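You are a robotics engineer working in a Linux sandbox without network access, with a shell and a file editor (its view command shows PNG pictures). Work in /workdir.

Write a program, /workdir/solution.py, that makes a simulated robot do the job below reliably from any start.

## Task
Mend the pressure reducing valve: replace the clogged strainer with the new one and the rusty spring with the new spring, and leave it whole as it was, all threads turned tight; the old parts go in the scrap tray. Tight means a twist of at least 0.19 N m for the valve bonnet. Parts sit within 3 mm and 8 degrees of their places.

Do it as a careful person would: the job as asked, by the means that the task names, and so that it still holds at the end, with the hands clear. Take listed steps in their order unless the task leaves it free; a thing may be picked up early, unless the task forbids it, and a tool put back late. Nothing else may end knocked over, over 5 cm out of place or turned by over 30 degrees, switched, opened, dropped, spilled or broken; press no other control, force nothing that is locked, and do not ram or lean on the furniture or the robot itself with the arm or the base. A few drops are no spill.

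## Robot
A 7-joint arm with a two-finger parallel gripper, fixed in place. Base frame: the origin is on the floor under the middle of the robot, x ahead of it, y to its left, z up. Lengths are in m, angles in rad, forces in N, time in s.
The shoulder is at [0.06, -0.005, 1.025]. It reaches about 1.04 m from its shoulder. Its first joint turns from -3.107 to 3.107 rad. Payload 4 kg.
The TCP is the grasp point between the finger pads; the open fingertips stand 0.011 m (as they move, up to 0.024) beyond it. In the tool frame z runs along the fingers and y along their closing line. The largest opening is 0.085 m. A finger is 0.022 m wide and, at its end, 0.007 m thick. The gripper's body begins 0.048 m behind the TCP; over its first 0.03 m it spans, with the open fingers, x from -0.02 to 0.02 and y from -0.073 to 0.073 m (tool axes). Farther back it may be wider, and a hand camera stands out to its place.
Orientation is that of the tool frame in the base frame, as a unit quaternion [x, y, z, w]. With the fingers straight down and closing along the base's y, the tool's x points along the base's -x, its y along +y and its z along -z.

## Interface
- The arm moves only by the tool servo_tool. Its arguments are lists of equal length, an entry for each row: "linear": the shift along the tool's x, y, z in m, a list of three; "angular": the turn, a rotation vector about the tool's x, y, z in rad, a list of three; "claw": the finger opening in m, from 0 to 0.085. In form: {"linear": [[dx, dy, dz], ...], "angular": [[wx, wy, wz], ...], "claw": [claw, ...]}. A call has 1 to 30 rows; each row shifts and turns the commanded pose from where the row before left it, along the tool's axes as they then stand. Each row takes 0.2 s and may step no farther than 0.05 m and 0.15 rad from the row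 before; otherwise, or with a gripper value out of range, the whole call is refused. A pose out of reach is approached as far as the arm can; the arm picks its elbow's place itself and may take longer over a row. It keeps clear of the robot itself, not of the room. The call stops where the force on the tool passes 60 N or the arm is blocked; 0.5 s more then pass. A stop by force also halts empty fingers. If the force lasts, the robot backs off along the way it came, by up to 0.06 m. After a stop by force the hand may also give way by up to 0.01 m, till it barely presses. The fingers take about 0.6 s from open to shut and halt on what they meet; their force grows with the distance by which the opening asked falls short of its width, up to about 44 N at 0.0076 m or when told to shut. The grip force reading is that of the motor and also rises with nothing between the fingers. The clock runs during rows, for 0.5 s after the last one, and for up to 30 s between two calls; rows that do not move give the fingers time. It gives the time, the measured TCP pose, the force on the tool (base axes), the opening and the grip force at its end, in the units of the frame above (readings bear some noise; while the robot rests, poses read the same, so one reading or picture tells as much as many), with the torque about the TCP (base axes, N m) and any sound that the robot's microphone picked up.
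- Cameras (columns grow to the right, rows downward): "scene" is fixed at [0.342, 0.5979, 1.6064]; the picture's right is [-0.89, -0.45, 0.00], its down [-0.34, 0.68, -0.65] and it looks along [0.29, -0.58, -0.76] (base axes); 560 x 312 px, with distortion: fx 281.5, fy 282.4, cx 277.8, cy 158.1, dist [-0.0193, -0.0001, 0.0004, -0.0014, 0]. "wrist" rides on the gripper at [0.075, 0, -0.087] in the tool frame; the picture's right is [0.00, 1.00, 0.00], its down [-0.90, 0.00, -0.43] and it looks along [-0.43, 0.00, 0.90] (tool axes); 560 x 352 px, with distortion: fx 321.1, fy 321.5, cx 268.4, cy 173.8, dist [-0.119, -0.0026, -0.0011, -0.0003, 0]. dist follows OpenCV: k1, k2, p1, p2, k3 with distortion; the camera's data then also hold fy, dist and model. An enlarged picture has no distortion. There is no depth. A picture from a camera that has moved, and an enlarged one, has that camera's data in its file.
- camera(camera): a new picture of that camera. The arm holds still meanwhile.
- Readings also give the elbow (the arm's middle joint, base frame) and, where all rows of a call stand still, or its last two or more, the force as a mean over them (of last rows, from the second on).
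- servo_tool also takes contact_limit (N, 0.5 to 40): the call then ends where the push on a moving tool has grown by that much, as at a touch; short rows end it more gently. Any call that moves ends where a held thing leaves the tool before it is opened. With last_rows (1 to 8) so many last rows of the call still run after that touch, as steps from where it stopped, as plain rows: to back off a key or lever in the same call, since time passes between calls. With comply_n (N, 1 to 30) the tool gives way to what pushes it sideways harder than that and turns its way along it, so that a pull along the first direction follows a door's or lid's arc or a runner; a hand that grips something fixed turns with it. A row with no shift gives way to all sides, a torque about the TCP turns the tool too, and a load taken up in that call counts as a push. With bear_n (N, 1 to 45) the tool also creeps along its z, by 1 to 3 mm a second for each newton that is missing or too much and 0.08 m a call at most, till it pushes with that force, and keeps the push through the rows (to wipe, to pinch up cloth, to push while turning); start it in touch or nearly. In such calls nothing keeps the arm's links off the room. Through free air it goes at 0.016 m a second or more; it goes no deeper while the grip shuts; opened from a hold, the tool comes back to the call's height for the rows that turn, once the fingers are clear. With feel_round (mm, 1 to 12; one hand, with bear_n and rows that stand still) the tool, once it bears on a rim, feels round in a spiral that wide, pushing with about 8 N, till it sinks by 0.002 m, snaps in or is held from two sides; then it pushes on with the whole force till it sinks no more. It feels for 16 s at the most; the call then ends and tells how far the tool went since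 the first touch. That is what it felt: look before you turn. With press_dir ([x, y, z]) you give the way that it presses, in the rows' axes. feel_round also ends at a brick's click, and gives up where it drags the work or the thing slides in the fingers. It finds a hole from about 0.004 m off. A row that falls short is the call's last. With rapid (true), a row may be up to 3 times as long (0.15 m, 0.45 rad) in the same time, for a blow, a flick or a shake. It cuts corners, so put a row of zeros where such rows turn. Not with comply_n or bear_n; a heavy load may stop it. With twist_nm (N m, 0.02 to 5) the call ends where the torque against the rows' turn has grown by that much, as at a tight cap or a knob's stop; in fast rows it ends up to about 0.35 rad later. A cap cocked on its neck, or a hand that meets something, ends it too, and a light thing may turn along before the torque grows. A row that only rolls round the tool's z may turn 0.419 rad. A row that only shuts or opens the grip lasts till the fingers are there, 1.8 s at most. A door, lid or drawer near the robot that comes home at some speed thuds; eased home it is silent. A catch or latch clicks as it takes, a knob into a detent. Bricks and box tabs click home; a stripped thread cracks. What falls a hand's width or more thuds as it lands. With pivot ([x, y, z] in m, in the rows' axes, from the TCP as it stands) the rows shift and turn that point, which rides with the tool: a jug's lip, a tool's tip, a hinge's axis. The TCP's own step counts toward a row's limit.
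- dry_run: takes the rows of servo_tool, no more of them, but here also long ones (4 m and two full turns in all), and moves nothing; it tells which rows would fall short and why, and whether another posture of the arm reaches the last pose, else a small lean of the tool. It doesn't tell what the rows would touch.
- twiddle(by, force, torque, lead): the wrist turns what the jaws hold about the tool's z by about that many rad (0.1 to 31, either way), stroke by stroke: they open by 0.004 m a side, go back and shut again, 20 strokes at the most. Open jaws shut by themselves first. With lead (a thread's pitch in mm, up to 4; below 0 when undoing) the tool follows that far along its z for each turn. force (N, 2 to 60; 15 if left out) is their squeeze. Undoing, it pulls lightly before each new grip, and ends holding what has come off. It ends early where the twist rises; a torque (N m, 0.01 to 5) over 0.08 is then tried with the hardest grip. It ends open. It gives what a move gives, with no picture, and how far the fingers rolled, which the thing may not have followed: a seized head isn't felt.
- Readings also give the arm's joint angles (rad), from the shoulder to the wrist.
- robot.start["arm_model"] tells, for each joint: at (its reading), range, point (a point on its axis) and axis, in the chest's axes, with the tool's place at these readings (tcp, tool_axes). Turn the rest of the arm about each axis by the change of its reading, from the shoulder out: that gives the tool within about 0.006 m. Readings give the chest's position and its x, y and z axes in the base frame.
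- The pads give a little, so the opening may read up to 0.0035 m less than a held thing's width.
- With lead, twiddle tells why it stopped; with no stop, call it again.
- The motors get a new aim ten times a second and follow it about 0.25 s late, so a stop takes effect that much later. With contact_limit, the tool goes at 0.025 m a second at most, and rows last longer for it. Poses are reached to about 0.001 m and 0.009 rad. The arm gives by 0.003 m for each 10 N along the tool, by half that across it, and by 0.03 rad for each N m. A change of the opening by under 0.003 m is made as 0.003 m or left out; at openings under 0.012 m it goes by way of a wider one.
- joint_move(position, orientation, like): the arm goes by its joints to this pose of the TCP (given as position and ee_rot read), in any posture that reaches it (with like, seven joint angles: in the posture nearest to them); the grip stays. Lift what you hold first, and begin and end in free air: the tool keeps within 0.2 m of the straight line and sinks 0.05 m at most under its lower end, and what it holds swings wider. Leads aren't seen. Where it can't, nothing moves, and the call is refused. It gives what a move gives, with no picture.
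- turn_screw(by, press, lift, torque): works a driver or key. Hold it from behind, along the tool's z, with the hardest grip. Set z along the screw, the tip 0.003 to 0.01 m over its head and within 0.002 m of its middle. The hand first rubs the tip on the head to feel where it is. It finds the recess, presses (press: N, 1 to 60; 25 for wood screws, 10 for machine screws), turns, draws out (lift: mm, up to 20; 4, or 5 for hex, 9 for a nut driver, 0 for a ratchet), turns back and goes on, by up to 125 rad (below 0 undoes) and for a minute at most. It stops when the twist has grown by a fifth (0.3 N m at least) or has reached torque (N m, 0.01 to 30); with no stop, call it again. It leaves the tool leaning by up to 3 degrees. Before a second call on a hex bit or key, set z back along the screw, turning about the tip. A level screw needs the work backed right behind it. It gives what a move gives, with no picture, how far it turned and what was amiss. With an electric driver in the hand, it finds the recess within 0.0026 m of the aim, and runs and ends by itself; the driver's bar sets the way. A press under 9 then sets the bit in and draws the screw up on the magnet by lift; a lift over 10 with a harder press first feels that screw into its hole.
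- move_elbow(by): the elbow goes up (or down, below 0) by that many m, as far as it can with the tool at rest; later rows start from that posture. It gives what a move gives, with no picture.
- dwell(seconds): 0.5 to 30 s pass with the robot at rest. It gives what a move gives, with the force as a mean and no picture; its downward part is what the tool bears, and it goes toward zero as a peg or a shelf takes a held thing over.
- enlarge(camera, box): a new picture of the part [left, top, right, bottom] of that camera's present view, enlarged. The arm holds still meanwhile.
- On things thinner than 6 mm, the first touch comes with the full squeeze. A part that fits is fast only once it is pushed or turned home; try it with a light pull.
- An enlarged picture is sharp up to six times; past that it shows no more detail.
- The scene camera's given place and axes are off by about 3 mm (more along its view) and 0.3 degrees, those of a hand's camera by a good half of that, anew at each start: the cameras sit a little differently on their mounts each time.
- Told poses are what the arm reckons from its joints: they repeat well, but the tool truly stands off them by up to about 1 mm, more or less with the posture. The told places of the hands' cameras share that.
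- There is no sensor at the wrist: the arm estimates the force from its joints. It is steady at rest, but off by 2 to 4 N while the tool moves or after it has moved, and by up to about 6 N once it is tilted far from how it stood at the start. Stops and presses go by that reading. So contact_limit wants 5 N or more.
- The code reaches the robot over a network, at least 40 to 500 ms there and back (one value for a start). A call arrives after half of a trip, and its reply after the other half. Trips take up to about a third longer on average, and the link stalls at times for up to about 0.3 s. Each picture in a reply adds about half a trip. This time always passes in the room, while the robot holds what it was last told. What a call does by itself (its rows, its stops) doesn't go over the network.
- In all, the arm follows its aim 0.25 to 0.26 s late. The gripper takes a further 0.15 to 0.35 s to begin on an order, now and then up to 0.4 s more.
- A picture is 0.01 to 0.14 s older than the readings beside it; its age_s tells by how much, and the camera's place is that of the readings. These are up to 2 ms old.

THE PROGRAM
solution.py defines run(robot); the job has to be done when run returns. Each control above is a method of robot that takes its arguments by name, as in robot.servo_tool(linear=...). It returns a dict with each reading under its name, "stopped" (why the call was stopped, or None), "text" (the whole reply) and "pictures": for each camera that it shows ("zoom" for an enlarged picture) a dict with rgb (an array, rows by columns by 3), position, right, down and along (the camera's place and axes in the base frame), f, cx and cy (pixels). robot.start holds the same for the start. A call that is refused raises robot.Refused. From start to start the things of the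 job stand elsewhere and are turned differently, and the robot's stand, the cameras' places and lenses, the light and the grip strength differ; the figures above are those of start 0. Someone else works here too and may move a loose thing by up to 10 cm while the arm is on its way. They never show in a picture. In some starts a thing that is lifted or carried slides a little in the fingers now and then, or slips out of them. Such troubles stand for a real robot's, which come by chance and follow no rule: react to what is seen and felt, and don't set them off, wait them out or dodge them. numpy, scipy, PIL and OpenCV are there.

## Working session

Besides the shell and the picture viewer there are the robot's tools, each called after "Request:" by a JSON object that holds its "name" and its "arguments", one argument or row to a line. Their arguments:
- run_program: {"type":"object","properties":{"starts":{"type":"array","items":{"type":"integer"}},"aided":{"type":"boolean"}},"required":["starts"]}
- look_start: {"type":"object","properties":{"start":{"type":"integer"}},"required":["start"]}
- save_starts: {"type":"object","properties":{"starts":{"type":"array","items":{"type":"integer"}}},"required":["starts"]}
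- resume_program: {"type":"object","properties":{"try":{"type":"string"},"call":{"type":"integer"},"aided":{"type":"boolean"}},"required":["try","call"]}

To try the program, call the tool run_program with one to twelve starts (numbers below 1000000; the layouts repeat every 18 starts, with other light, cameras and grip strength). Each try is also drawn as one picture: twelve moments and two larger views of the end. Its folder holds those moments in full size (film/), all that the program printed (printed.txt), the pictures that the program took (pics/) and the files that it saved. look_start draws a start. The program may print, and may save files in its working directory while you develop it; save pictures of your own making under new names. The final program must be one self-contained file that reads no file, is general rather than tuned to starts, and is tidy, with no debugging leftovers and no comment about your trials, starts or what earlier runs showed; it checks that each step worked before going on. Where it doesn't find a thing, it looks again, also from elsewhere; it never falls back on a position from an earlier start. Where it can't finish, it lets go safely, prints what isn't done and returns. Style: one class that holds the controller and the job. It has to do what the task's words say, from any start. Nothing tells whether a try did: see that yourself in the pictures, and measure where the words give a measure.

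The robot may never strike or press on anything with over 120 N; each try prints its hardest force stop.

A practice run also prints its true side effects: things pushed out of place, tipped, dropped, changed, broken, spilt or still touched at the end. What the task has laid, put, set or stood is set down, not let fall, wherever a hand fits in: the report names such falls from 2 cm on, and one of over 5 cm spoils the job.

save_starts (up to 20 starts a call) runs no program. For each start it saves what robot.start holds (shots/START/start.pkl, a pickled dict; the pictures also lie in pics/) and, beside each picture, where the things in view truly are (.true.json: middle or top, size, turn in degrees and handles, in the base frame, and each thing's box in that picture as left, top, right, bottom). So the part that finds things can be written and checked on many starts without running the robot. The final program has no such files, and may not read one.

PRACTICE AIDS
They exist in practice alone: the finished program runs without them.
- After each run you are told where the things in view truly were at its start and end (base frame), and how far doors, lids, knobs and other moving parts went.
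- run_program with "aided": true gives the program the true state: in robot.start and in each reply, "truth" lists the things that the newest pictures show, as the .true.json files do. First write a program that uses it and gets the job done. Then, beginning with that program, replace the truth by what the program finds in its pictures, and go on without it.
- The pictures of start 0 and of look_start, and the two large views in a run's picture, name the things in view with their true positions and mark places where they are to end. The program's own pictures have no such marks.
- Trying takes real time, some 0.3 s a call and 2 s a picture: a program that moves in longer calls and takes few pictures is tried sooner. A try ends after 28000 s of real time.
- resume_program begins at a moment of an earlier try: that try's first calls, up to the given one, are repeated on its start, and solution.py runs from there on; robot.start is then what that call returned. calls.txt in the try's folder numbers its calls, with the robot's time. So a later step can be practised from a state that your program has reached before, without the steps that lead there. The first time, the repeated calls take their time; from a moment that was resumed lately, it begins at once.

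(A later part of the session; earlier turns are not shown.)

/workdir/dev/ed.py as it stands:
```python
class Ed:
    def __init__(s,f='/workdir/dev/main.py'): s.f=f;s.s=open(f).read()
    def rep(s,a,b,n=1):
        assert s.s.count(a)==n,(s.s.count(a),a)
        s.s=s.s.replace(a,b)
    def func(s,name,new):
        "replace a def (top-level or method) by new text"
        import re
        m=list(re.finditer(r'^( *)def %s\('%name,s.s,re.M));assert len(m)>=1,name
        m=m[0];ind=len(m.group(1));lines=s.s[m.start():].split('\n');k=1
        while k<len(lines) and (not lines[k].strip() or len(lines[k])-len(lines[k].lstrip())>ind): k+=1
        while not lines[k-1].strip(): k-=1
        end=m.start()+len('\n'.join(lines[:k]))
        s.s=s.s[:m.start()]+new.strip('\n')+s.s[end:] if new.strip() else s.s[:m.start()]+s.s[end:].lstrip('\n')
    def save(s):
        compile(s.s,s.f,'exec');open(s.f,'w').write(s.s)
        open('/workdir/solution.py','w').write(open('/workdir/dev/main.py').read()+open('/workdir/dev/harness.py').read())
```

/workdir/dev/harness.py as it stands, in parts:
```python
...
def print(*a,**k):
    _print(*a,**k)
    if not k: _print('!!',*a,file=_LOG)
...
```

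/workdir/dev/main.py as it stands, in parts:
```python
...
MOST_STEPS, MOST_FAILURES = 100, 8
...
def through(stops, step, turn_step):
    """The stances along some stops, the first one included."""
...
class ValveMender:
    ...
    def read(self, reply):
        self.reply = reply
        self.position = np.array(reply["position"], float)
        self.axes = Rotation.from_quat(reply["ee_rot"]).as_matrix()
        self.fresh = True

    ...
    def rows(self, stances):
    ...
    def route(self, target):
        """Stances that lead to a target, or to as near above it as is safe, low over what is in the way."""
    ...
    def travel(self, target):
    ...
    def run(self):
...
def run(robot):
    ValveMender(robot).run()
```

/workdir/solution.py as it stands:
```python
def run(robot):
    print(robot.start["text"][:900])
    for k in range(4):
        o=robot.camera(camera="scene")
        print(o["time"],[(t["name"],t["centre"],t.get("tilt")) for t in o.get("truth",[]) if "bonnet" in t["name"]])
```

View /workdir/dev/b.png

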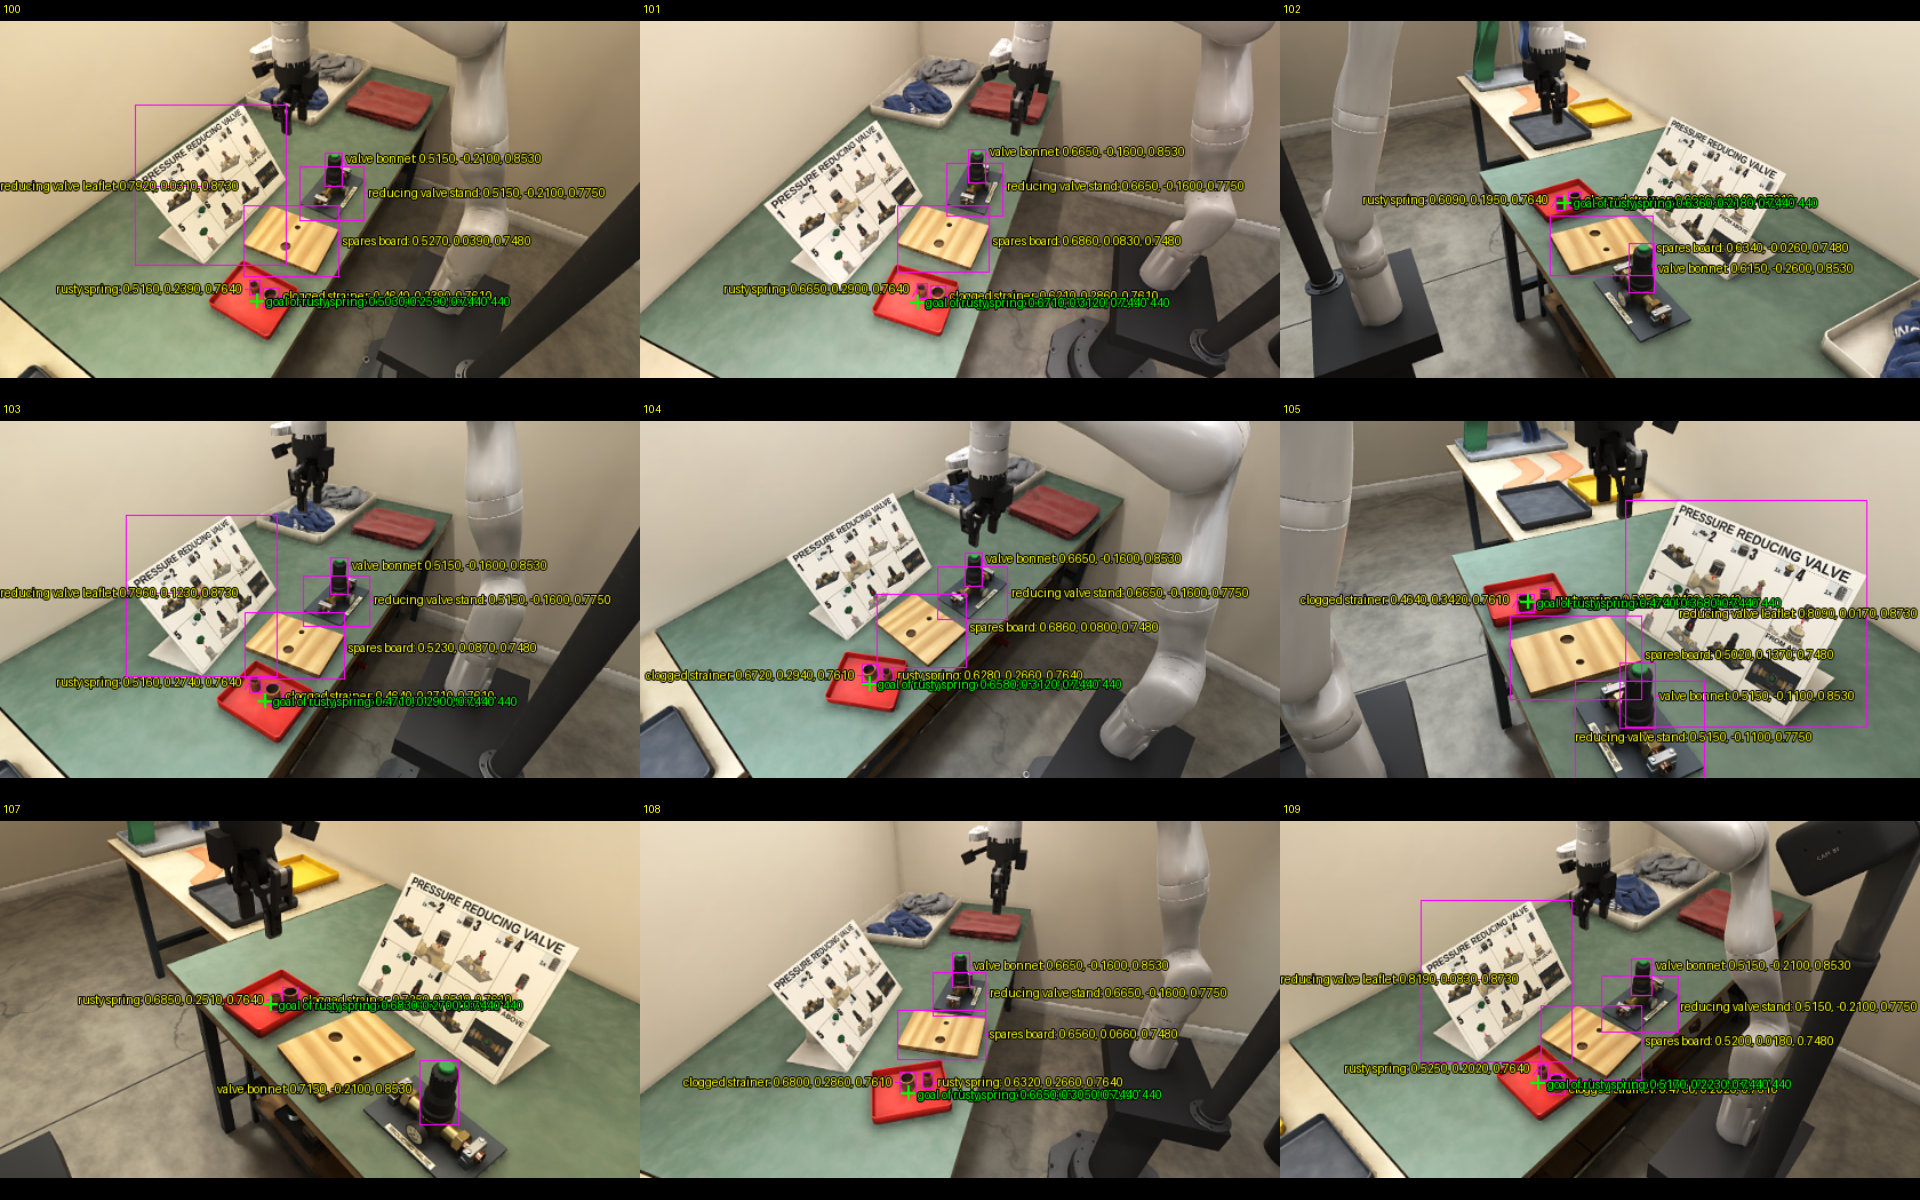

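```bash
cd /workdir/dev; python - <<'EOF'
from ed import Ed
e=Ed()
e.rep('''    def travel(self, target):
''','''    def travel(self, target):
        """Goes along the route to a target, at half the pace while it carries something."""
''')
e.rep("way = through(self.route(target), 0.04, 0.13)","way = through(self.route(target), 0.02 if self.held else 0.04, 0.13)")
e.rep("MOST_STEPS, MOST_FAILURES = 100, 8","MOST_STEPS, MOST_FAILURES, MOST_SEARCHES = 100, 9, 3")
e.rep('''                failures[part] += 1
                if failures[part] > MOST_FAILURES:
''','''                searching = action == self.find
                failures[part, searching] += 1
                if failures[part, searching] >= (MOST_SEARCHES if searching else MOST_FAILURES):
''')
e.rep('''    def run(self):
''','''    def run(self):
        """Takes step after step. A scrap part that keeps failing is left; any other ends the job."""
''')
e.save()
EOF
cp main.py ../solution.py; diff main_036.py main.py; md5sum ../solution.py
```

```text
444c444
< MOST_STEPS, MOST_FAILURES = 100, 8
---
> MOST_STEPS, MOST_FAILURES, MOST_SEARCHES = 100, 9, 3
766a767
>         """Goes along the route to a target, at half the pace while it carries something."""
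770c771
<             way = through(self.route(target), 0.04, 0.13)
---
>             way = through(self.route(target), 0.02 if self.held else 0.04, 0.13)
1597a1599
>         """Takes step after step. A scrap part that keeps failing is left; any other ends the job."""
1610,1611c1612,1614
<                 failures[part] += 1
<                 if failures[part] > MOST_FAILURES:
---
>                 searching = action == self.find
>                 failures[part, searching] += 1
>                 if failures[part, searching] >= (MOST_SEARCHES if searching else MOST_FAILURES):
56084b9377467520f4d68ac48a7d5816  ../solution.py
```

Request:
{"name": "run_program", "arguments": {
  "starts": [110,111,112,113,114,115,116,117,118],
  "aided": false
}}

```text
start 110: the program ran to its end; ended at 481 s after 288 calls; force stops 0; side effects: none; picture: runs/038_start110/film.png
truly, at the start (base frame, m): new strainer middle [0.533, 0.127, 0.774], turned 102.0 degrees; new spring middle [0.47, 0.041, 0.777], turned 146.0 degrees; valve bonnet middle [0.565, -0.16, 0.853], turned -90.0 degrees; scrap top [0.575, 0.308, 0.744], turned -69.0 degrees; reducing valve stand middle [0.565, -0.16, 0.775], turned -90.0 degrees; spares board middle [0.57, 0.091, 0.748], turned -87.0 degrees
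truly, at the end (base frame, m): valve bonnet middle [0.565, -0.16, 0.853], turned -157.0 degrees; clogged strainer middle [0.589, 0.29, 0.761], turned -44.0 degrees; rusty spring middle [0.537, 0.274, 0.764], turned -42.0 degrees; scrap top [0.575, 0.308, 0.744], turned -69.0 degrees; spares board middle [0.57, 0.091, 0.748], turned -87.0 degrees; reducing valve stand middle [0.565, -0.16, 0.775], turned -90.0 degrees
The bonnet was turned 4.01 times, up to 0.65 N m.
The valve is mended.

start 111: the program ran to its end; ended at 607 s after 322 calls; force stops 0; side effects: none; picture: runs/038_start111/film.png
truly, at the start (base frame, m): new strainer middle [0.508, 0.126, 0.774], turned -105.0 degrees; new spring middle [0.504, 0.022, 0.752], turned -10.0 degrees; valve bonnet middle [0.615, -0.11, 0.853], turned -90.0 degrees; scrap top [0.584, 0.352, 0.744], turned -95.0 degrees; scrap tray middle [0.584, 0.352, 0.755], turned -95.0 degrees
truly, at the end (base frame, m): valve bonnet middle [0.615, -0.11, 0.853], turned -161.0 degrees; clogged strainer middle [0.564, 0.331, 0.761], turned -47.0 degrees; rusty spring middle [0.617, 0.326, 0.764], turned -48.0 degrees; scrap top [0.584, 0.352, 0.744], turned -95.0 degrees; reducing valve stand middle [0.615, -0.11, 0.775], turned -90.0 degrees; spares board middle [0.606, 0.121, 0.748], turned -98.0 degrees
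307 s: the valve cartridge is not where it was
The bonnet was turned 4.03 times, up to 0.70 N m.
The valve is mended.

start 112: the program ran to its end; ended at 502 s after 311 calls; force stops 0; side effects: none; picture: runs/038_start112/film.png
truly, at the start (base frame, m): new strainer middle [0.427, 0.085, 0.759], turned -84.0 degrees; new spring middle [0.518, 0.04, 0.777], turned -84.0 degrees; valve bonnet middle [0.565, -0.16, 0.853], turned -90.0 degrees; scrap top [0.546, 0.309, 0.744], turned -64.0 degrees; scrap tray middle [0.546, 0.309, 0.755], turned -64.0 degrees
truly, at the end (base frame, m): valve bonnet middle [0.565, -0.16, 0.853], turned -157.0 degrees; clogged strainer middle [0.572, 0.297, 0.761], turned -42.0 degrees; rusty spring middle [0.52, 0.278, 0.764], turned -41.0 degrees; scrap top [0.546, 0.309, 0.744], turned -64.0 degrees; spares board middle [0.594, 0.088, 0.748], turned -84.0 degrees; reducing valve stand middle [0.565, -0.16, 0.775], turned -90.0 degrees
The bonnet was turned 4.00 times, up to 0.99 N m.
The valve is mended.

start 113: the program ran to its end; ended at 976 s after 442 calls; force stops 0; side effects: rv spring on the floor; picture: runs/038_start113/film.png
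truly, at the start (base frame, m): new strainer middle [0.567, 0.134, 0.774], turned -82.0 degrees; new spring middle [0.505, 0.039, 0.777], turned 93.0 degrees; valve bonnet middle [0.615, -0.16, 0.853], turned -90.0 degrees; scrap top [0.621, 0.323, 0.744], turned -86.0 degrees
truly, at the end (base frame, m): new strainer middle [0.615, -0.16, 0.809], turned -113.0 degrees; valve cartridge middle [0.616, -0.161, 0.822], turned -89.0 degrees; new spring middle [0.205, 0.405, 0.012], turned 169.0 degrees; spring plate middle [0.693, -0.322, 0.751], turned -101.0 degrees; valve bonnet middle [0.608, -0.334, 0.794], turned -168.0 degrees; clogged strainer middle [0.628, 0.298, 0.761], turned -46.0 degrees; rusty spring middle [0.576, 0.298, 0.764], turned -43.0 degrees; scrap top [0.621, 0.323, 0.744], turned -86.0 degrees; spares board middle [0.621, 0.08, 0.748], turned -96.0 degrees; reducing valve stand middle [0.615, -0.16, 0.775], turned -90.0 degrees
321 s: the new spring slipped out of the fingers
541 s: the new spring is nowhere to be seen
758 s: the new spring is nowhere to be seen
971 s: row 1 steps farther than a row can; nothing moved
Not done: the new spring is not in the valve; the spring plate is not in the valve; the valve bonnet is not in the valve; the bonnet is not tightened

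start 114: the program ran to its end; ended at 494 s after 291 calls; force stops 0; side effects: none; picture: runs/038_start114/film.png
truly, at the start (base frame, m): new strainer middle [0.567, 0.191, 0.774], turned 75.0 degrees; new spring middle [0.573, 0.101, 0.777], turned 107.0 degrees; valve bonnet middle [0.665, -0.11, 0.853], turned -90.0 degrees; scrap top [0.704, 0.321, 0.744], turned -87.0 degrees
truly, at the end (base frame, m): valve bonnet middle [0.665, -0.11, 0.853], turned -168.0 degrees; clogged strainer middle [0.664, 0.354, 0.761], turned 37.0 degrees; rusty spring middle [0.664, 0.302, 0.764], turned -53.0 degrees; scrap top [0.704, 0.321, 0.744], turned -87.0 degrees; reducing valve stand middle [0.665, -0.11, 0.775], turned -90.0 degrees
The bonnet was turned 4.06 times, up to 0.69 N m.
The valve is mended.

start 115: the program ran to its end; ended at 507 s after 295 calls; force stops 0; side effects: none; picture: runs/038_start115/film.png
truly, at the start (base frame, m): new strainer middle [0.633, -0.014, 0.774], turned 179.0 degrees; new spring middle [0.569, -0.076, 0.777], turned -38.0 degrees; valve bonnet middle [0.665, -0.26, 0.853], turned -90.0 degrees; scrap top [0.67, 0.197, 0.744], turned -68.0 degrees
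truly, at the end (base frame, m): valve bonnet middle [0.665, -0.26, 0.853], turned -148.0 degrees; clogged strainer middle [0.681, 0.178, 0.761], turned -40.0 degrees; rusty spring middle [0.633, 0.157, 0.764], turned -52.0 degrees; scrap top [0.67, 0.197, 0.744], turned -68.0 degrees; spares board middle [0.686, -0.018, 0.748], turned -89.0 degrees
The bonnet was turned 4.02 times, up to 0.59 N m.
The valve is mended.

start 116: the program ran to its end; ended at 716 s after 331 calls; force stops 0; side effects: none; picture: runs/038_start116/film.png
truly, at the start (base frame, m): new strainer middle [0.59, 0.108, 0.774], turned 41.0 degrees; new spring middle [0.631, -0.027, 0.777], turned 132.0 degrees; valve bonnet middle [0.665, -0.21, 0.853], turned -90.0 degrees; scrap top [0.64, 0.274, 0.744], turned -86.0 degrees
truly, at the end (base frame, m): valve bonnet middle [0.665, -0.21, 0.853], turned -157.0 degrees; clogged strainer middle [0.688, 0.253, 0.761], turned 11.0 degrees; rusty spring middle [0.636, 0.253, 0.764], turned -47.0 degrees; scrap top [0.64, 0.274, 0.744], turned -86.0 degrees; spares board middle [0.675, 0.025, 0.748], turned -90.0 degrees
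309 s: the clogged strainer slipped out of the fingers
463 s: the new spring slipped out of the fingers
The bonnet was turned 4.00 times, up to 0.75 N m.
The valve is mended.

start 117: the program ran to its end; ended at 493 s after 281 calls; force stops 0; side effects: none; picture: runs/038_start117/film.png
truly, at the start (base frame, m): new strainer middle [0.507, 0.09, 0.774], turned -3.0 degrees; new spring middle [0.533, -0.055, 0.777], turned -152.0 degrees; valve bonnet middle [0.615, -0.21, 0.853], turned -90.0 degrees; scrap top [0.63, 0.254, 0.744], turned -74.0 degrees
truly, at the end (base frame, m): valve bonnet middle [0.615, -0.21, 0.853], turned -155.0 degrees; clogged strainer middle [0.648, 0.233, 0.761], turned -47.0 degrees; rusty spring middle [0.596, 0.225, 0.764], turned -47.0 degrees; scrap top [0.63, 0.254, 0.744], turned -74.0 degrees; spares board middle [0.627, 0.03, 0.748], turned -89.0 degrees
The bonnet was turned 4.00 times, up to 1.03 N m.
The valve is mended.

start 118: the program ran to its end; ended at 677 s after 367 calls; force stops 0; side effects: none; picture: runs/038_start118/film.png
truly, at the start (base frame, m): new strainer middle [0.48, 0.047, 0.774], turned 105.0 degrees; new spring middle [0.423, -0.002, 0.777], turned 116.0 degrees; valve bonnet middle [0.515, -0.21, 0.853], turned -90.0 degrees; scrap top [0.503, 0.259, 0.744], turned -89.0 degrees
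truly, at the end (base frame, m): valve bonnet middle [0.515, -0.21, 0.853], turned -156.0 degrees; clogged strainer middle [0.463, 0.234, 0.761], turned -35.0 degrees; rusty spring middle [0.515, 0.238, 0.764], turned -38.0 degrees; scrap top [0.503, 0.259, 0.744], turned -89.0 degrees; spares board middle [0.527, 0.039, 0.748], turned -85.0 degrees; reducing valve leaflet middle [0.792, 0.031, 0.873], turned -91.0 degrees; reducing valve stand middle [0.515, -0.21, 0.775], turned -90.0 degrees
298 s: the new strainer slipped out of the fingers
352 s: the new strainer lay in a tight place
The bonnet was turned 4.17 times, up to 0.44 N m.
The valve is mended.
```

View /workdir/runs/038_start113/film.png

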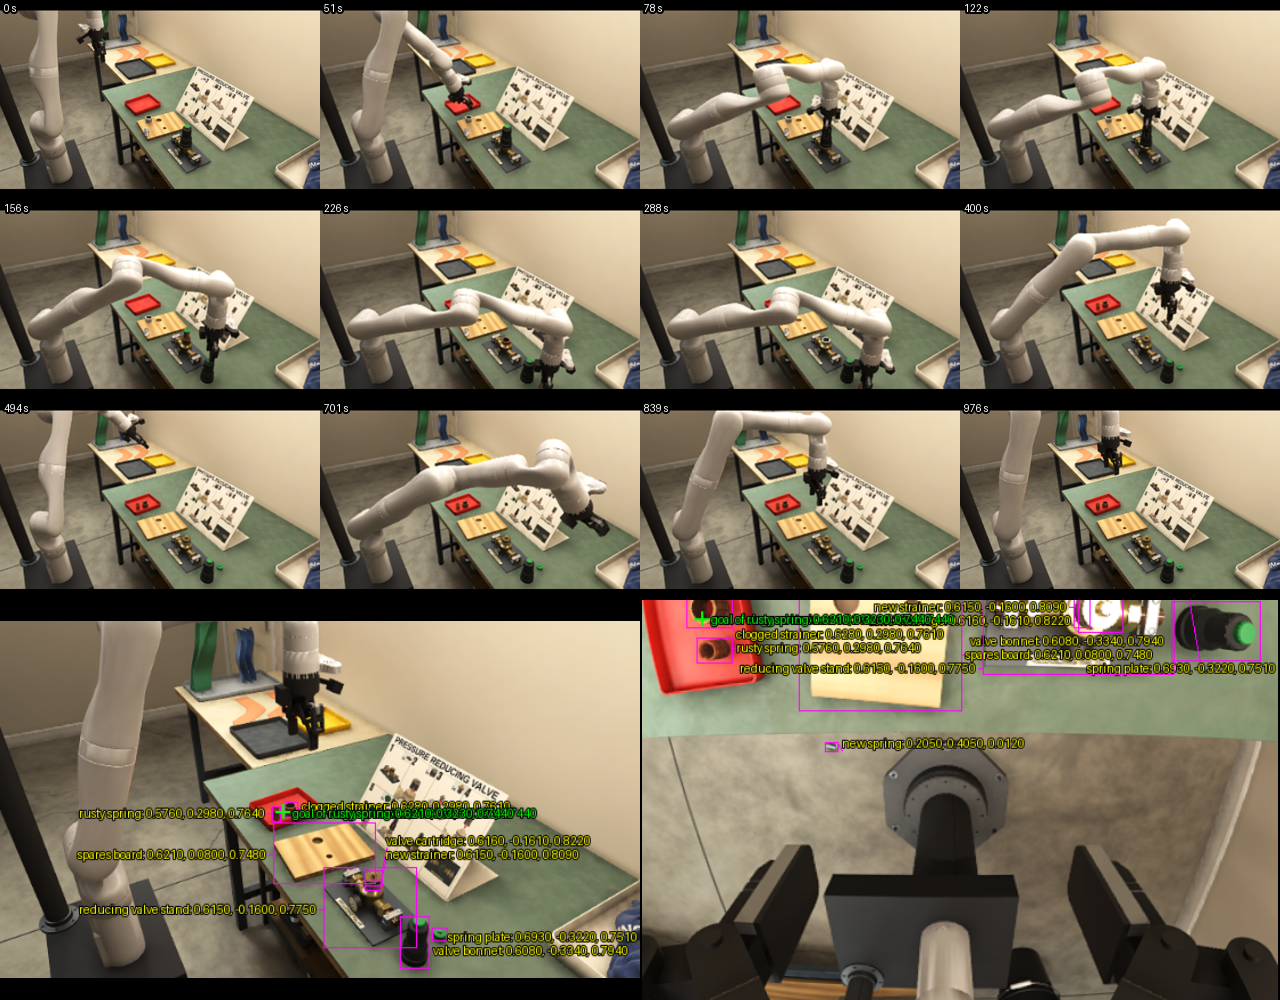

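```bash
cd /workdir/runs; awk '$2>305 && $2<330' 038_start113/calls.txt | tr '\n' ';'; echo; tail -12 038_start113/calls.txt | tr '\n' ';'; echo; awk '$2>295 && $2<315' 038_start116/calls.txt | tr '\n' ';'; echo;  awk '$2>450 && $2<470' 038_start116/calls.txt | tr '\n' ';'; echo; awk '$2>285 && $2<305' 038_start118/calls.txt | tr '\n' ';'; echo; awk '$2>205 && $2<222' 036_start100/calls.txt | tr '\n' ';'; echo; awk '$2>180 && $2<198' 036_start102/calls.txt | tr '\n' ';'
```

```text
175 305.2 s servo_tool;176 306.5 s servo_tool;177 306.6 s enlarge;178 309.9 s servo_tool;179 309.9 s enlarge;180 310.4 s enlarge;181 311.5 s servo_tool;182 311.5 s enlarge;183 313.4 s servo_tool;184 314.8 s servo_tool;185 314.8 s enlarge;186 316.3 s servo_tool;187 320.6 s servo_tool;188 322.0 s servo_tool;189 326.1 s joint_move;190 327.8 s servo_tool;191 327.9 s enlarge;
430 938.9 s joint_move;431 946.7 s servo_tool;432 946.8 s enlarge;433 948.7 s servo_tool;434 948.7 s enlarge;435 957.1 s servo_tool;436 957.2 s enlarge;437 959.3 s servo_tool;438 959.4 s enlarge;439 971.3 s servo_tool;440 973.0 s servo_tool;441 976.4 s joint_move;
124 295.2 s enlarge;125 298.1 s servo_tool;126 300.1 s servo_tool;127 300.6 s enlarge;128 302.8 s servo_tool;129 309.0 s servo_tool;130 311.2 s servo_tool;
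202 450.5 s servo_tool;203 451.0 s enlarge;204 452.0 s enlarge;205 453.9 s servo_tool;206 454.5 s enlarge;207 457.0 s servo_tool;208 459.2 s servo_tool;209 459.6 s enlarge;210 461.9 s servo_tool;211 463.1 s servo_tool;212 465.3 s servo_tool;213 468.9 s joint_move;
140 285.7 s servo_tool;141 285.9 s enlarge;142 286.6 s enlarge;143 287.9 s servo_tool;144 288.1 s enlarge;145 290.0 s servo_tool;146 291.9 s servo_tool;147 292.1 s enlarge;148 293.8 s servo_tool;149 298.2 s servo_tool;150 300.3 s servo_tool;
106 207.5 s servo_tool;107 207.5 s enlarge;108 210.2 s servo_tool;109 211.9 s servo_tool;110 211.9 s enlarge;111 213.6 s servo_tool;112 216.7 s servo_tool;113 218.6 s servo_tool;
88 180.9 s servo_tool;89 180.9 s enlarge;90 183.5 s servo_tool;91 183.6 s enlarge;92 186.1 s servo_tool;93 187.5 s servo_tool;94 187.5 s enlarge;95 189.1 s servo_tool;96 192.7 s servo_tool;97 194.5 s servo_tool;
```

```bash
cd /workdir; cp solution.py dev/main_038.py; cat > solution.py <<'EOF'
def run(robot):
    s=robot.start
    print(s["position"],s["finger_gap"],s["stopped"],s.get("sound"))
    for k in range(2):
        o=robot.camera(camera="scene")
        print([(t["name"],t["centre"],t.get("tilt")) for t in o.get("truth",[]) if "spring" in t["name"] or "strainer" in t["name"] or "cart" in t["name"]])
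        robot.dwell(seconds=0.5)
EOF
```

```text
(no output)
```

Request:
{"name": "resume_program", "arguments": {
  "try": "038_start113",
  "call": 187,
  "aided": true
}}

```text
start 113: the program ran to its end; ended at 323 s after 4 calls; force stops 0; side effects: rv spring on the floor; picture: runs/039_start113/film.png
truly, at the start (base frame, m): new strainer middle [0.567, 0.134, 0.774], turned -82.0 degrees; new spring middle [0.505, 0.039, 0.777], turned 93.0 degrees; valve bonnet middle [0.615, -0.16, 0.853], turned -90.0 degrees; scrap top [0.621, 0.323, 0.744], turned -86.0 degrees
truly, at the end (base frame, m): new strainer middle [0.615, -0.16, 0.809], turned -113.0 degrees; valve cartridge middle [0.616, -0.161, 0.822], turned -89.0 degrees; spring plate middle [0.693, -0.322, 0.751], turned -101.0 degrees; valve bonnet middle [0.608, -0.334, 0.794], turned -168.0 degrees; clogged strainer middle [0.628, 0.298, 0.761], turned -46.0 degrees; rusty spring middle [0.576, 0.298, 0.764], turned -43.0 degrees; scrap top [0.621, 0.323, 0.744], turned -86.0 degrees; reducing valve stand middle [0.615, -0.16, 0.775], turned -90.0 degrees; spares board middle [0.621, 0.08, 0.748], turned -96.0 degrees; reducing valve leaflet middle [0.875, -0.034, 0.873], turned -89.0 degrees
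[0.584, -0.1514, 0.9097] 0.0 stopped in row 18: the held thing left the tool; the commanded pose is now the measured one None
[('new strainer', [0.615, -0.16, 0.809], 0), ('valve cartridge', [0.616, -0.161, 0.822], 0), ('new spring', [0.406, 0.009, 0.699], 112), ('spring plate', [0.693, -0.322, 0.751], 0), ('clogged strainer', [0.628, 0.298, 0.761], 0), ('rusty spring', [0.576, 0.298, 0.764], 0)]
[('new strainer', [0.615, -0.16, 0.809], 0), ('valve cartridge', [0.616, -0.161, 0.822], 0), ('new spring', [0.208, 0.405, 0.015], 96), ('spring plate', [0.693, -0.322, 0.751], 0), ('clogged strainer', [0.628, 0.298, 0.761], 0), ('rusty spring', [0.576, 0.298, 0.764], 0)]
```

Request:
{"name": "resume_program", "arguments": {
  "try": "038_start116",
  "call": 129,
  "aided": true
}}

```text
start 116: the program ran to its end; ended at 314 s after 4 calls; force stops 0; side effects: none; picture: runs/040_start116/film.png
truly, at the start (base frame, m): new strainer middle [0.59, 0.108, 0.774], turned 41.0 degrees; new spring middle [0.631, -0.027, 0.777], turned 132.0 degrees; valve bonnet middle [0.665, -0.21, 0.853], turned -90.0 degrees; scrap top [0.64, 0.274, 0.744], turned -86.0 degrees
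truly, at the end (base frame, m): new strainer middle [0.59, 0.108, 0.774], turned 41.0 degrees; valve cartridge middle [0.592, -0.351, 0.767], turned -104.0 degrees; new spring middle [0.631, -0.027, 0.777], turned 132.0 degrees; spring plate middle [0.587, -0.473, 0.751], turned -97.0 degrees; valve bonnet middle [0.644, -0.382, 0.794], turned -171.0 degrees; clogged strainer middle [0.678, 0.044, 0.774], turned -52.0 degrees; rusty spring middle [0.636, 0.253, 0.764], turned -47.0 degrees; scrap top [0.64, 0.274, 0.744], turned -86.0 degrees; spares board middle [0.675, 0.025, 0.748], turned -90.0 degrees; scrap tray middle [0.64, 0.274, 0.755], turned -86.0 degrees; reducing valve leaflet middle [0.948, -0.016, 0.873], turned -93.0 degrees; reducing valve stand middle [0.665, -0.21, 0.775], turned -90.0 degrees
[0.6783, 0.0695, 0.8421] 0.0 stopped in row 24: the held thing left the tool; the commanded pose is now the measured one None
[('new strainer', [0.59, 0.108, 0.774], 0), ('valve cartridge', [0.592, -0.351, 0.767], 0), ('new spring', [0.631, -0.027, 0.777], 0), ('spring plate', [0.587, -0.473, 0.751], 0), ('clogged strainer', [0.678, 0.044, 0.774], 0), ('rusty spring', [0.636, 0.253, 0.764], 0)]
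[('new strainer', [0.59, 0.108, 0.774], 0), ('valve cartridge', [0.592, -0.351, 0.767], 0), ('new spring', [0.631, -0.027, 0.777], 0), ('spring plate', [0.587, -0.473, 0.751], 0), ('clogged strainer', [0.678, 0.044, 0.774], 0), ('rusty spring', [0.636, 0.253, 0.764], 0)]
```

Request:
{"name": "resume_program", "arguments": {
  "try": "038_start118",
  "call": 149,
  "aided": true
}}

```text
start 118: the program ran to its end; ended at 301 s after 4 calls; force stops 0; side effects: none; picture: runs/041_start118/film.png
truly, at the start (base frame, m): new strainer middle [0.48, 0.047, 0.774], turned 105.0 degrees; new spring middle [0.423, -0.002, 0.777], turned 116.0 degrees; valve bonnet middle [0.515, -0.21, 0.853], turned -90.0 degrees; scrap top [0.503, 0.259, 0.744], turned -89.0 degrees
truly, at the end (base frame, m): new strainer middle [0.469, -0.142, 0.767], turned 121.0 degrees; valve cartridge middle [0.596, -0.382, 0.767], turned -101.0 degrees; new spring middle [0.423, -0.002, 0.777], turned 116.0 degrees; spring plate middle [0.516, -0.382, 0.751], turned -105.0 degrees; valve bonnet middle [0.649, -0.282, 0.794], turned -156.0 degrees; clogged strainer middle [0.463, 0.234, 0.761], turned -35.0 degrees; rusty spring middle [0.515, 0.238, 0.764], turned -38.0 degrees; scrap top [0.503, 0.259, 0.744], turned -89.0 degrees; reducing valve stand middle [0.515, -0.21, 0.775], turned -90.0 degrees; spares board middle [0.527, 0.039, 0.748], turned -85.0 degrees; reducing valve leaflet middle [0.792, 0.031, 0.873], turned -91.0 degrees; scrap tray middle [0.503, 0.259, 0.755], turned -89.0 degrees
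[0.4754, -0.168, 0.8678] 0.0 stopped in row 19: the held thing left the tool; the commanded pose is now the measured one None
[('new strainer', [0.469, -0.142, 0.767], 90), ('valve cartridge', [0.596, -0.382, 0.767], 0), ('new spring', [0.423, -0.002, 0.777], 0), ('spring plate', [0.516, -0.382, 0.751], 0), ('clogged strainer', [0.463, 0.234, 0.761], 0), ('rusty spring', [0.515, 0.238, 0.764], 0)]
[('new strainer', [0.469, -0.142, 0.767], 90), ('valve cartridge', [0.596, -0.382, 0.767], 0), ('new spring', [0.423, -0.002, 0.777], 0), ('spring plate', [0.516, -0.382, 0.751], 0), ('clogged strainer', [0.463, 0.234, 0.761], 0), ('rusty spring', [0.515, 0.238, 0.764], 0)]
```

```bash
cd /workdir; cp dev/main.py solution.py
```

```text
(no output)
```

```bash
cd /workdir/runs; python - <<'EOF'
import glob,os,re
n=0;rows=[]
for d in sorted(glob.glob('0*_start*')):
    k=int(d[:3])
    if k<15 or not os.path.exists(d+'/printed.txt'): continue
    L=open(d+'/printed.txt').read().strip().split('\n')
    if not any('mended' in l or 'Not done' in l or 'not done' in l for l in L): continue
    n+=1
    for i,l in enumerate(L):
        if 'slipped out' in l and not (i and L[i-1].startswith('INJECTED')):
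            rows.append((d,l,L[-1][:30],any('nowhere' in x for x in L[i+1:i+3])))
print(n,'tries')
for r in rows: print(r)
EOF
```

```text
87 tries
('022_start2', '194 s: the rusty spring slipped out of the fingers', 'Not done: the new strainer is ', False)
('025_start13', '224 s: the rusty spring slipped out of the fingers', 'Not done: the new strainer is ', False)
('027_start15', '459 s: the new spring slipped out of the fingers', 'Not done: the new spring is no', True)
('030_start1', '426 s: the valve cartridge slipped out of the fingers', 'The valve is mended.', False)
('030_start1', '1117 s: the valve bonnet slipped out of the fingers', 'The valve is mended.', False)
('030_start12', '284 s: the rusty spring slipped out of the fingers', 'The valve is mended.', False)
('031_start2', '412 s: the valve bonnet slipped out of the fingers', 'Not done: the valve bonnet is ', False)
('034_start1', '152 s: the valve bonnet slipped out of the fingers', 'The valve is mended.', False)
('034_start1', '228 s: the valve bonnet slipped out of the fingers', 'The valve is mended.', False)
('035_start15', '286 s: the valve cartridge slipped out of the fingers', 'The valve is mended.', False)
('036_start100', '217 s: the valve cartridge slipped out of the fingers', 'The valve is mended.', False)
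('036_start102', '193 s: the rusty spring slipped out of the fingers', 'The valve is mended.', False)
('036_start106', '406 s: the valve bonnet slipped out of the fingers', 'Not done: the valve bonnet is ', True)
('038_start113', '321 s: the new spring slipped out of the fingers', 'Not done: the new spring is no', True)
('038_start116', '309 s: the clogged strainer slipped out of the fingers', 'The valve is mended.', False)
('038_start116', '463 s: the new spring slipped out of the fingers', 'The valve is mended.', False)
('038_start118', '298 s: the new strainer slipped out of the fingers', 'The valve is mended.', False)
```

```bash
cd /workdir; md5sum solution.py dev/main_038.py
```

```text
56084b9377467520f4d68ac48a7d5816  solution.py
56084b9377467520f4d68ac48a7d5816  dev/main_038.py
```

Request:
{"name": "run_program", "arguments": {
  "starts": [119,120,121,122,123,124,125,126,127,128,129,130],
  "aided": false
}}

```text
start 119: the program ran to its end; ended at 526 s after 289 calls; force stops 0; side effects: none; picture: runs/042_start119/film.png
truly, at the start (base frame, m): new strainer middle [0.571, 0.144, 0.774], turned -97.0 degrees; new spring middle [0.629, 0.005, 0.777], turned 163.0 degrees; valve bonnet middle [0.665, -0.16, 0.853], turned -90.0 degrees; scrap top [0.671, 0.311, 0.744], turned -87.0 degrees
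truly, at the end (base frame, m): valve bonnet middle [0.665, -0.16, 0.853], turned -156.0 degrees; clogged strainer middle [0.619, 0.286, 0.761], turned -48.0 degrees; rusty spring middle [0.74, 0.272, 0.764], turned -49.0 degrees; scrap top [0.671, 0.311, 0.744], turned -87.0 degrees; spares board middle [0.686, 0.083, 0.748], turned -91.0 degrees; reducing valve stand middle [0.665, -0.16, 0.775], turned -90.0 degrees
The bonnet was turned 4.00 times, up to 0.61 N m.
The valve is mended.

start 120: the program ran to its end; ended at 504 s after 303 calls; force stops 0; side effects: none; picture: runs/042_start120/film.png
truly, at the start (base frame, m): new strainer middle [0.581, 0.049, 0.774], turned 119.0 degrees; new spring middle [0.551, -0.058, 0.777], turned -95.0 degrees; valve bonnet middle [0.615, -0.26, 0.853], turned -90.0 degrees; scrap top [0.635, 0.218, 0.744], turned -87.0 degrees; reducing valve stand middle [0.615, -0.26, 0.775], turned -90.0 degrees
truly, at the end (base frame, m): valve bonnet middle [0.615, -0.26, 0.853], turned -155.0 degrees; clogged strainer middle [0.668, 0.194, 0.761], turned -46.0 degrees; rusty spring middle [0.616, 0.197, 0.764], turned -46.0 degrees; scrap top [0.635, 0.218, 0.744], turned -87.0 degrees; spares board middle [0.634, -0.025, 0.748], turned -95.0 degrees
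260 s: the new strainer is not where it was
The bonnet was turned 4.05 times, up to 0.73 N m.
The valve is mended.

start 121: the program ran to its end; ended at 659 s after 349 calls; force stops 0; side effects: none; picture: runs/042_start121/film.png
truly, at the start (base frame, m): new strainer middle [0.476, 0.104, 0.774], turned -11.0 degrees; new spring middle [0.415, 0.13, 0.777], turned -16.0 degrees; valve bonnet middle [0.515, -0.16, 0.853], turned -90.0 degrees; scrap top [0.471, 0.29, 0.744], turned -91.0 degrees; scrap tray middle [0.471, 0.29, 0.755], turned -91.0 degrees; spares board middle [0.523, 0.087, 0.748], turned -85.0 degrees
truly, at the end (base frame, m): valve bonnet middle [0.515, -0.16, 0.853], turned -157.0 degrees; clogged strainer middle [0.46, 0.265, 0.761], turned -29.0 degrees; rusty spring middle [0.508, 0.266, 0.764], turned -40.0 degrees; scrap top [0.471, 0.29, 0.744], turned -91.0 degrees; spares board middle [0.523, 0.087, 0.748], turned -85.0 degrees; reducing valve stand middle [0.515, -0.16, 0.775], turned -90.0 degrees; reducing valve leaflet middle [0.796, 0.123, 0.873], turned -81.0 degrees
308 s: the new strainer slipped out of the fingers
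The bonnet was turned 4.00 times, up to 0.76 N m.
The valve is mended.

start 122: the program ran to its end; ended at 469 s after 280 calls; force stops 0; side effects: none; picture: runs/042_start122/film.png
truly, at the start (base frame, m): new strainer middle [0.583, 0.071, 0.774], turned 5.0 degrees; new spring middle [0.634, 0.013, 0.777], turned -86.0 degrees; valve bonnet middle [0.665, -0.16, 0.853], turned -90.0 degrees; scrap top [0.658, 0.312, 0.744], turned -58.0 degrees
truly, at the end (base frame, m): valve bonnet middle [0.665, -0.16, 0.853], turned -156.0 degrees; clogged strainer middle [0.681, 0.297, 0.761], turned -50.0 degrees; rusty spring middle [0.633, 0.269, 0.764], turned -49.0 degrees; scrap top [0.658, 0.312, 0.744], turned -58.0 degrees; spares board middle [0.686, 0.079, 0.748], turned -91.0 degrees; reducing valve stand middle [0.665, -0.16, 0.775], turned -90.0 degrees
The bonnet was turned 4.01 times, up to 0.76 N m.
The valve is mended.

start 123: the program ran to its end; ended at 607 s after 333 calls; force stops 0; side effects: none; picture: runs/042_start123/film.png
truly, at the start (base frame, m): new strainer middle [0.458, 0.153, 0.774], turned 150.0 degrees; new spring middle [0.482, 0.029, 0.752], turned 4.0 degrees; valve bonnet middle [0.515, -0.11, 0.853], turned -90.0 degrees; scrap top [0.474, 0.368, 0.744], turned -95.0 degrees
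truly, at the end (base frame, m): valve bonnet middle [0.515, -0.11, 0.853], turned -161.0 degrees; clogged strainer middle [0.464, 0.342, 0.761], turned -36.0 degrees; rusty spring middle [0.517, 0.338, 0.764], turned -35.0 degrees; scrap top [0.474, 0.368, 0.744], turned -95.0 degrees; reducing valve stand middle [0.515, -0.11, 0.775], turned -90.0 degrees; spares board middle [0.502, 0.137, 0.748], turned -93.0 degrees; reducing valve leaflet middle [0.809, 0.017, 0.873], turned -75.0 degrees
The bonnet was turned 4.04 times, up to 0.67 N m.
The valve is mended.

start 124: the program ran to its end; ended at 488 s after 279 calls; force stops 0; side effects: none; picture: runs/042_start124/film.png
truly, at the start (base frame, m): new strainer middle [0.567, 0.048, 0.774], turned 179.0 degrees; new spring middle [0.514, -0.001, 0.777], turned 14.0 degrees; valve bonnet middle [0.615, -0.21, 0.853], turned -90.0 degrees; scrap top [0.575, 0.271, 0.744], turned -86.0 degrees
truly, at the end (base frame, m): valve bonnet middle [0.615, -0.21, 0.853], turned -156.0 degrees; clogged strainer middle [0.622, 0.293, 0.761], turned -42.0 degrees; rusty spring middle [0.599, 0.251, 0.764], turned -45.0 degrees; scrap top [0.575, 0.271, 0.744], turned -86.0 degrees; spares board middle [0.614, 0.037, 0.748], turned -86.0 degrees
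The bonnet was turned 4.00 times, up to 0.76 N m.
The valve is mended.

start 125: the program ran to its end; ended at 530 s after 284 calls; force stops 0; side effects: none; picture: runs/042_start125/film.png
truly, at the start (base frame, m): new strainer middle [0.605, 0.07, 0.774], turned -179.0 degrees; new spring middle [0.669, 0.07, 0.777], turned -111.0 degrees; valve bonnet middle [0.715, -0.21, 0.853], turned -90.0 degrees; scrap top [0.683, 0.27, 0.744], turned -84.0 degrees
truly, at the end (base frame, m): valve bonnet middle [0.715, -0.21, 0.853], turned -157.0 degrees; clogged strainer middle [0.652, 0.243, 0.761], turned -50.0 degrees; rusty spring middle [0.701, 0.25, 0.764], turned -51.0 degrees; scrap top [0.683, 0.27, 0.744], turned -84.0 degrees
The bonnet was turned 4.00 times, up to 0.78 N m.
The valve is mended.

start 126: the program ran to its end; ended at 725 s after 345 calls; force stops 0; side effects: none; picture: runs/042_start126/film.png
truly, at the start (base frame, m): new strainer middle [0.56, 0.128, 0.774], turned -139.0 degrees; new spring middle [0.624, 0.012, 0.777], turned 49.0 degrees; valve bonnet middle [0.665, -0.16, 0.853], turned -90.0 degrees; scrap top [0.665, 0.305, 0.744], turned -62.0 degrees
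truly, at the end (base frame, m): valve bonnet middle [0.665, -0.16, 0.853], turned -155.0 degrees; clogged strainer middle [0.681, 0.285, 0.761], turned -57.0 degrees; rusty spring middle [0.633, 0.266, 0.764], turned -48.0 degrees; scrap top [0.665, 0.305, 0.744], turned -62.0 degrees; spares board middle [0.656, 0.066, 0.748], turned -85.0 degrees; reducing valve stand middle [0.665, -0.16, 0.775], turned -90.0 degrees
388 s: the new spring is not where it was
The bonnet was turned 4.00 times, up to 0.58 N m.
The valve is mended.

start 127: the program ran to its end; ended at 617 s after 337 calls; force stops 0; side effects: none; picture: runs/042_start127/film.png
truly, at the start (base frame, m): new strainer middle [0.406, 0.041, 0.774], turned -30.0 degrees; new spring middle [0.447, 0.125, 0.752], turned -3.0 degrees; valve bonnet middle [0.515, -0.21, 0.853], turned -90.0 degrees; scrap top [0.517, 0.223, 0.744], turned -95.0 degrees
truly, at the end (base frame, m): valve bonnet middle [0.515, -0.21, 0.853], turned -154.0 degrees; clogged strainer middle [0.501, 0.201, 0.761], turned -40.0 degrees; rusty spring middle [0.551, 0.198, 0.764], turned -44.0 degrees; scrap top [0.517, 0.223, 0.744], turned -95.0 degrees; spares board middle [0.52, 0.018, 0.748], turned -86.0 degrees; reducing valve stand middle [0.515, -0.21, 0.775], turned -90.0 degrees; reducing valve leaflet middle [0.819, 0.083, 0.873], turned -84.0 degrees
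345 s: the new spring is not where it was
The bonnet was turned 4.02 times, up to 0.54 N m.
The valve is mended.

start 128: the program ran to its end; ended at 506 s after 279 calls; force stops 0; side effects: none; picture: runs/042_start128/film.png
truly, at the start (base frame, m): new strainer middle [0.533, 0.127, 0.774], turned 102.0 degrees; new spring middle [0.47, 0.041, 0.777], turned 146.0 degrees; valve bonnet middle [0.565, -0.16, 0.853], turned -90.0 degrees; scrap top [0.575, 0.308, 0.744], turned -69.0 degrees
truly, at the end (base frame, m): valve bonnet middle [0.565, -0.16, 0.853], turned -155.0 degrees; clogged strainer middle [0.58, 0.285, 0.761], turned -43.0 degrees; rusty spring middle [0.532, 0.273, 0.764], turned -42.0 degrees; scrap top [0.575, 0.308, 0.744], turned -69.0 degrees; spares board middle [0.57, 0.091, 0.748], turned -87.0 degrees; reducing valve stand middle [0.565, -0.16, 0.775], turned -90.0 degrees
The bonnet was turned 4.00 times, up to 1.11 N m.
The valve is mended.

start 129: the program ran to its end; ended at 536 s after 341 calls; force stops 0; side effects: none; picture: runs/042_start129/film.png
truly, at the start (base frame, m): new strainer middle [0.508, 0.126, 0.774], turned -105.0 degrees; new spring middle [0.504, 0.022, 0.752], turned -10.0 degrees; valve bonnet middle [0.615, -0.11, 0.853], turned -90.0 degrees; scrap top [0.584, 0.352, 0.744], turned -95.0 degrees
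truly, at the end (base frame, m): valve bonnet middle [0.615, -0.11, 0.853], turned -159.0 degrees; clogged strainer middle [0.569, 0.331, 0.761], turned -47.0 degrees; rusty spring middle [0.615, 0.325, 0.764], turned -47.0 degrees; scrap top [0.584, 0.352, 0.744], turned -95.0 degrees; reducing valve stand middle [0.615, -0.11, 0.775], turned -90.0 degrees; spares board middle [0.606, 0.121, 0.748], turned -98.0 degrees
316 s: the new spring does not keep still
The bonnet was turned 4.03 times, up to 0.76 N m.
The valve is mended.

start 130: the program ran to its end; ended at 517 s after 304 calls; force stops 0; side effects: none; picture: runs/042_start130/film.png
truly, at the start (base frame, m): new strainer middle [0.427, 0.085, 0.759], turned -84.0 degrees; new spring middle [0.518, 0.04, 0.777], turned -84.0 degrees; valve bonnet middle [0.565, -0.16, 0.853], turned -90.0 degrees; scrap top [0.546, 0.309, 0.744], turned -64.0 degrees; scrap tray middle [0.546, 0.309, 0.755], turned -64.0 degrees
truly, at the end (base frame, m): valve bonnet middle [0.565, -0.16, 0.853], turned -155.0 degrees; clogged strainer middle [0.561, 0.29, 0.761], turned -42.0 degrees; rusty spring middle [0.512, 0.269, 0.764], turned -41.0 degrees; scrap top [0.546, 0.309, 0.744], turned -64.0 degrees; spares board middle [0.594, 0.088, 0.748], turned -84.0 degrees; reducing valve stand middle [0.565, -0.16, 0.775], turned -90.0 degrees
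The bonnet was turned 4.00 times, up to 0.91 N m.
The valve is mended.
```

```bash
cd /workdir/runs; python - <<'EOF'
import glob,re,numpy as np
for d in sorted(glob.glob('03[245]_start*')):
    E={}
    for l in open(d+'/log.txt'):
        m=re.match(r'END (.*) (\[.*\]) (.*)',l)
        if m: E[m[1]]=(np.array(eval(m[2])),m[3])
    if 'mended' not in open(d+'/printed.txt').read(): continue
    c=E['valve bonnet'][0]
    print(d,' | '.join('%.1f z%.0f t%s'%(np.linalg.norm((E[n][0]-c)[:2])*1e3,E[n][0][2]*1e3,E[n][1]) for n in ('new strainer','valve cartridge','new spring','spring plate')))
EOF
python - <<'EOF'
from PIL import Image,ImageDraw
import glob,os,json,numpy as np
M=Image.new('RGB',(400*4,250*3))
for i,s in enumerate(range(119,131)):
    fs=sorted(glob.glob(f'/workdir/runs/042_start{s}/pics/*_zoom.png'),key=lambda f:int(os.path.basename(f).split('_')[0]))
    im=Image.open(fs[-3]).resize((400,250));ImageDraw.Draw(im).text((3,3),str(s)+' '+os.path.basename(fs[-3]),fill=(255,255,0));M.paste(im,(i%4*400,i//4*250))
M.save('/workdir/dev/a.png')
EOF
```

```text
032_start0 1.0 z809 t0 | 1.0 z822 t0 | 1.0 z855 t0 | 1.0 z877 t0
032_start16 0.0 z809 t0 | 1.0 z822 t0 | 1.0 z855 t0 | 1.0 z877 t0
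032_start17 0.0 z809 t0 | 1.0 z822 t0 | 0.0 z855 t0 | 1.0 z877 t0
032_start2 1.0 z809 t0 | 1.0 z822 t0 | 1.4 z855 t0 | 1.0 z877 t0
032_start4 1.0 z809 t180 | 1.4 z822 t0 | 2.2 z855 t0 | 3.2 z877 t0
032_start7 1.0 z809 t0 | 1.0 z822 t0 | 2.2 z855 t0 | 1.4 z877 t0
032_start8 0.0 z809 t0 | 1.4 z822 t0 | 1.4 z855 t0 | 2.0 z877 t0
034_start1 1.0 z809 t0 | 1.4 z822 t0 | 2.2 z855 t180 | 1.4 z877 t0
034_start10 0.0 z809 t0 | 1.0 z822 t0 | 0.0 z855 t0 | 1.4 z877 t0
034_start11 1.0 z809 t0 | 1.0 z822 t0 | 2.0 z855 t0 | 2.2 z877 t0
034_start12 0.0 z809 t0 | 1.4 z822 t0 | 1.4 z855 t0 | 2.2 z877 t0
034_start14 0.0 z809 t0 | 1.0 z822 t0 | 2.0 z855 t0 | 1.0 z877 t0
034_start4 0.0 z809 t180 | 1.4 z822 t0 | 1.4 z855 t0 | 1.4 z877 t0
034_start6 0.0 z809 t0 | 1.0 z822 t0 | 2.2 z855 t0 | 2.2 z877 t0
035_start0 0.0 z809 t0 | 1.0 z822 t0 | 2.0 z855 t0 | 1.0 z877 t0
035_start13 1.0 z809 t0 | 2.0 z822 t0 | 2.2 z855 t0 | 3.0 z877 t0
035_start15 1.4 z809 t0 | 1.4 z822 t0 | 2.2 z855 t0 | 1.4 z877 t0
035_start16 1.0 z809 t0 | 1.0 z822 t0 | 2.0 z855 t0 | 1.0 z877 t0
035_start17 0.0 z809 t0 | 1.0 z822 t0 | 1.0 z855 t0 | 0.0 z877 t0
035_start2 0.0 z809 t0 | 1.0 z822 t0 | 1.0 z855 t0 | 1.0 z877 t0
035_start3 0.0 z809 t0 | 1.0 z822 t0 | 0.0 z855 t180 | 1.0 z877 t0
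035_start5 1.0 z809 t0 | 1.0 z822 t0 | 1.4 z855 t0 | 1.4 z877 t0
035_start7 1.0 z809 t0 | 1.0 z822 t0 | 1.0 z855 t0 | 1.0 z877 t0
035_start8 0.0 z809 t0 | 1.4 z822 t0 | 1.4 z855 t0 | 2.2 z877 t0
```

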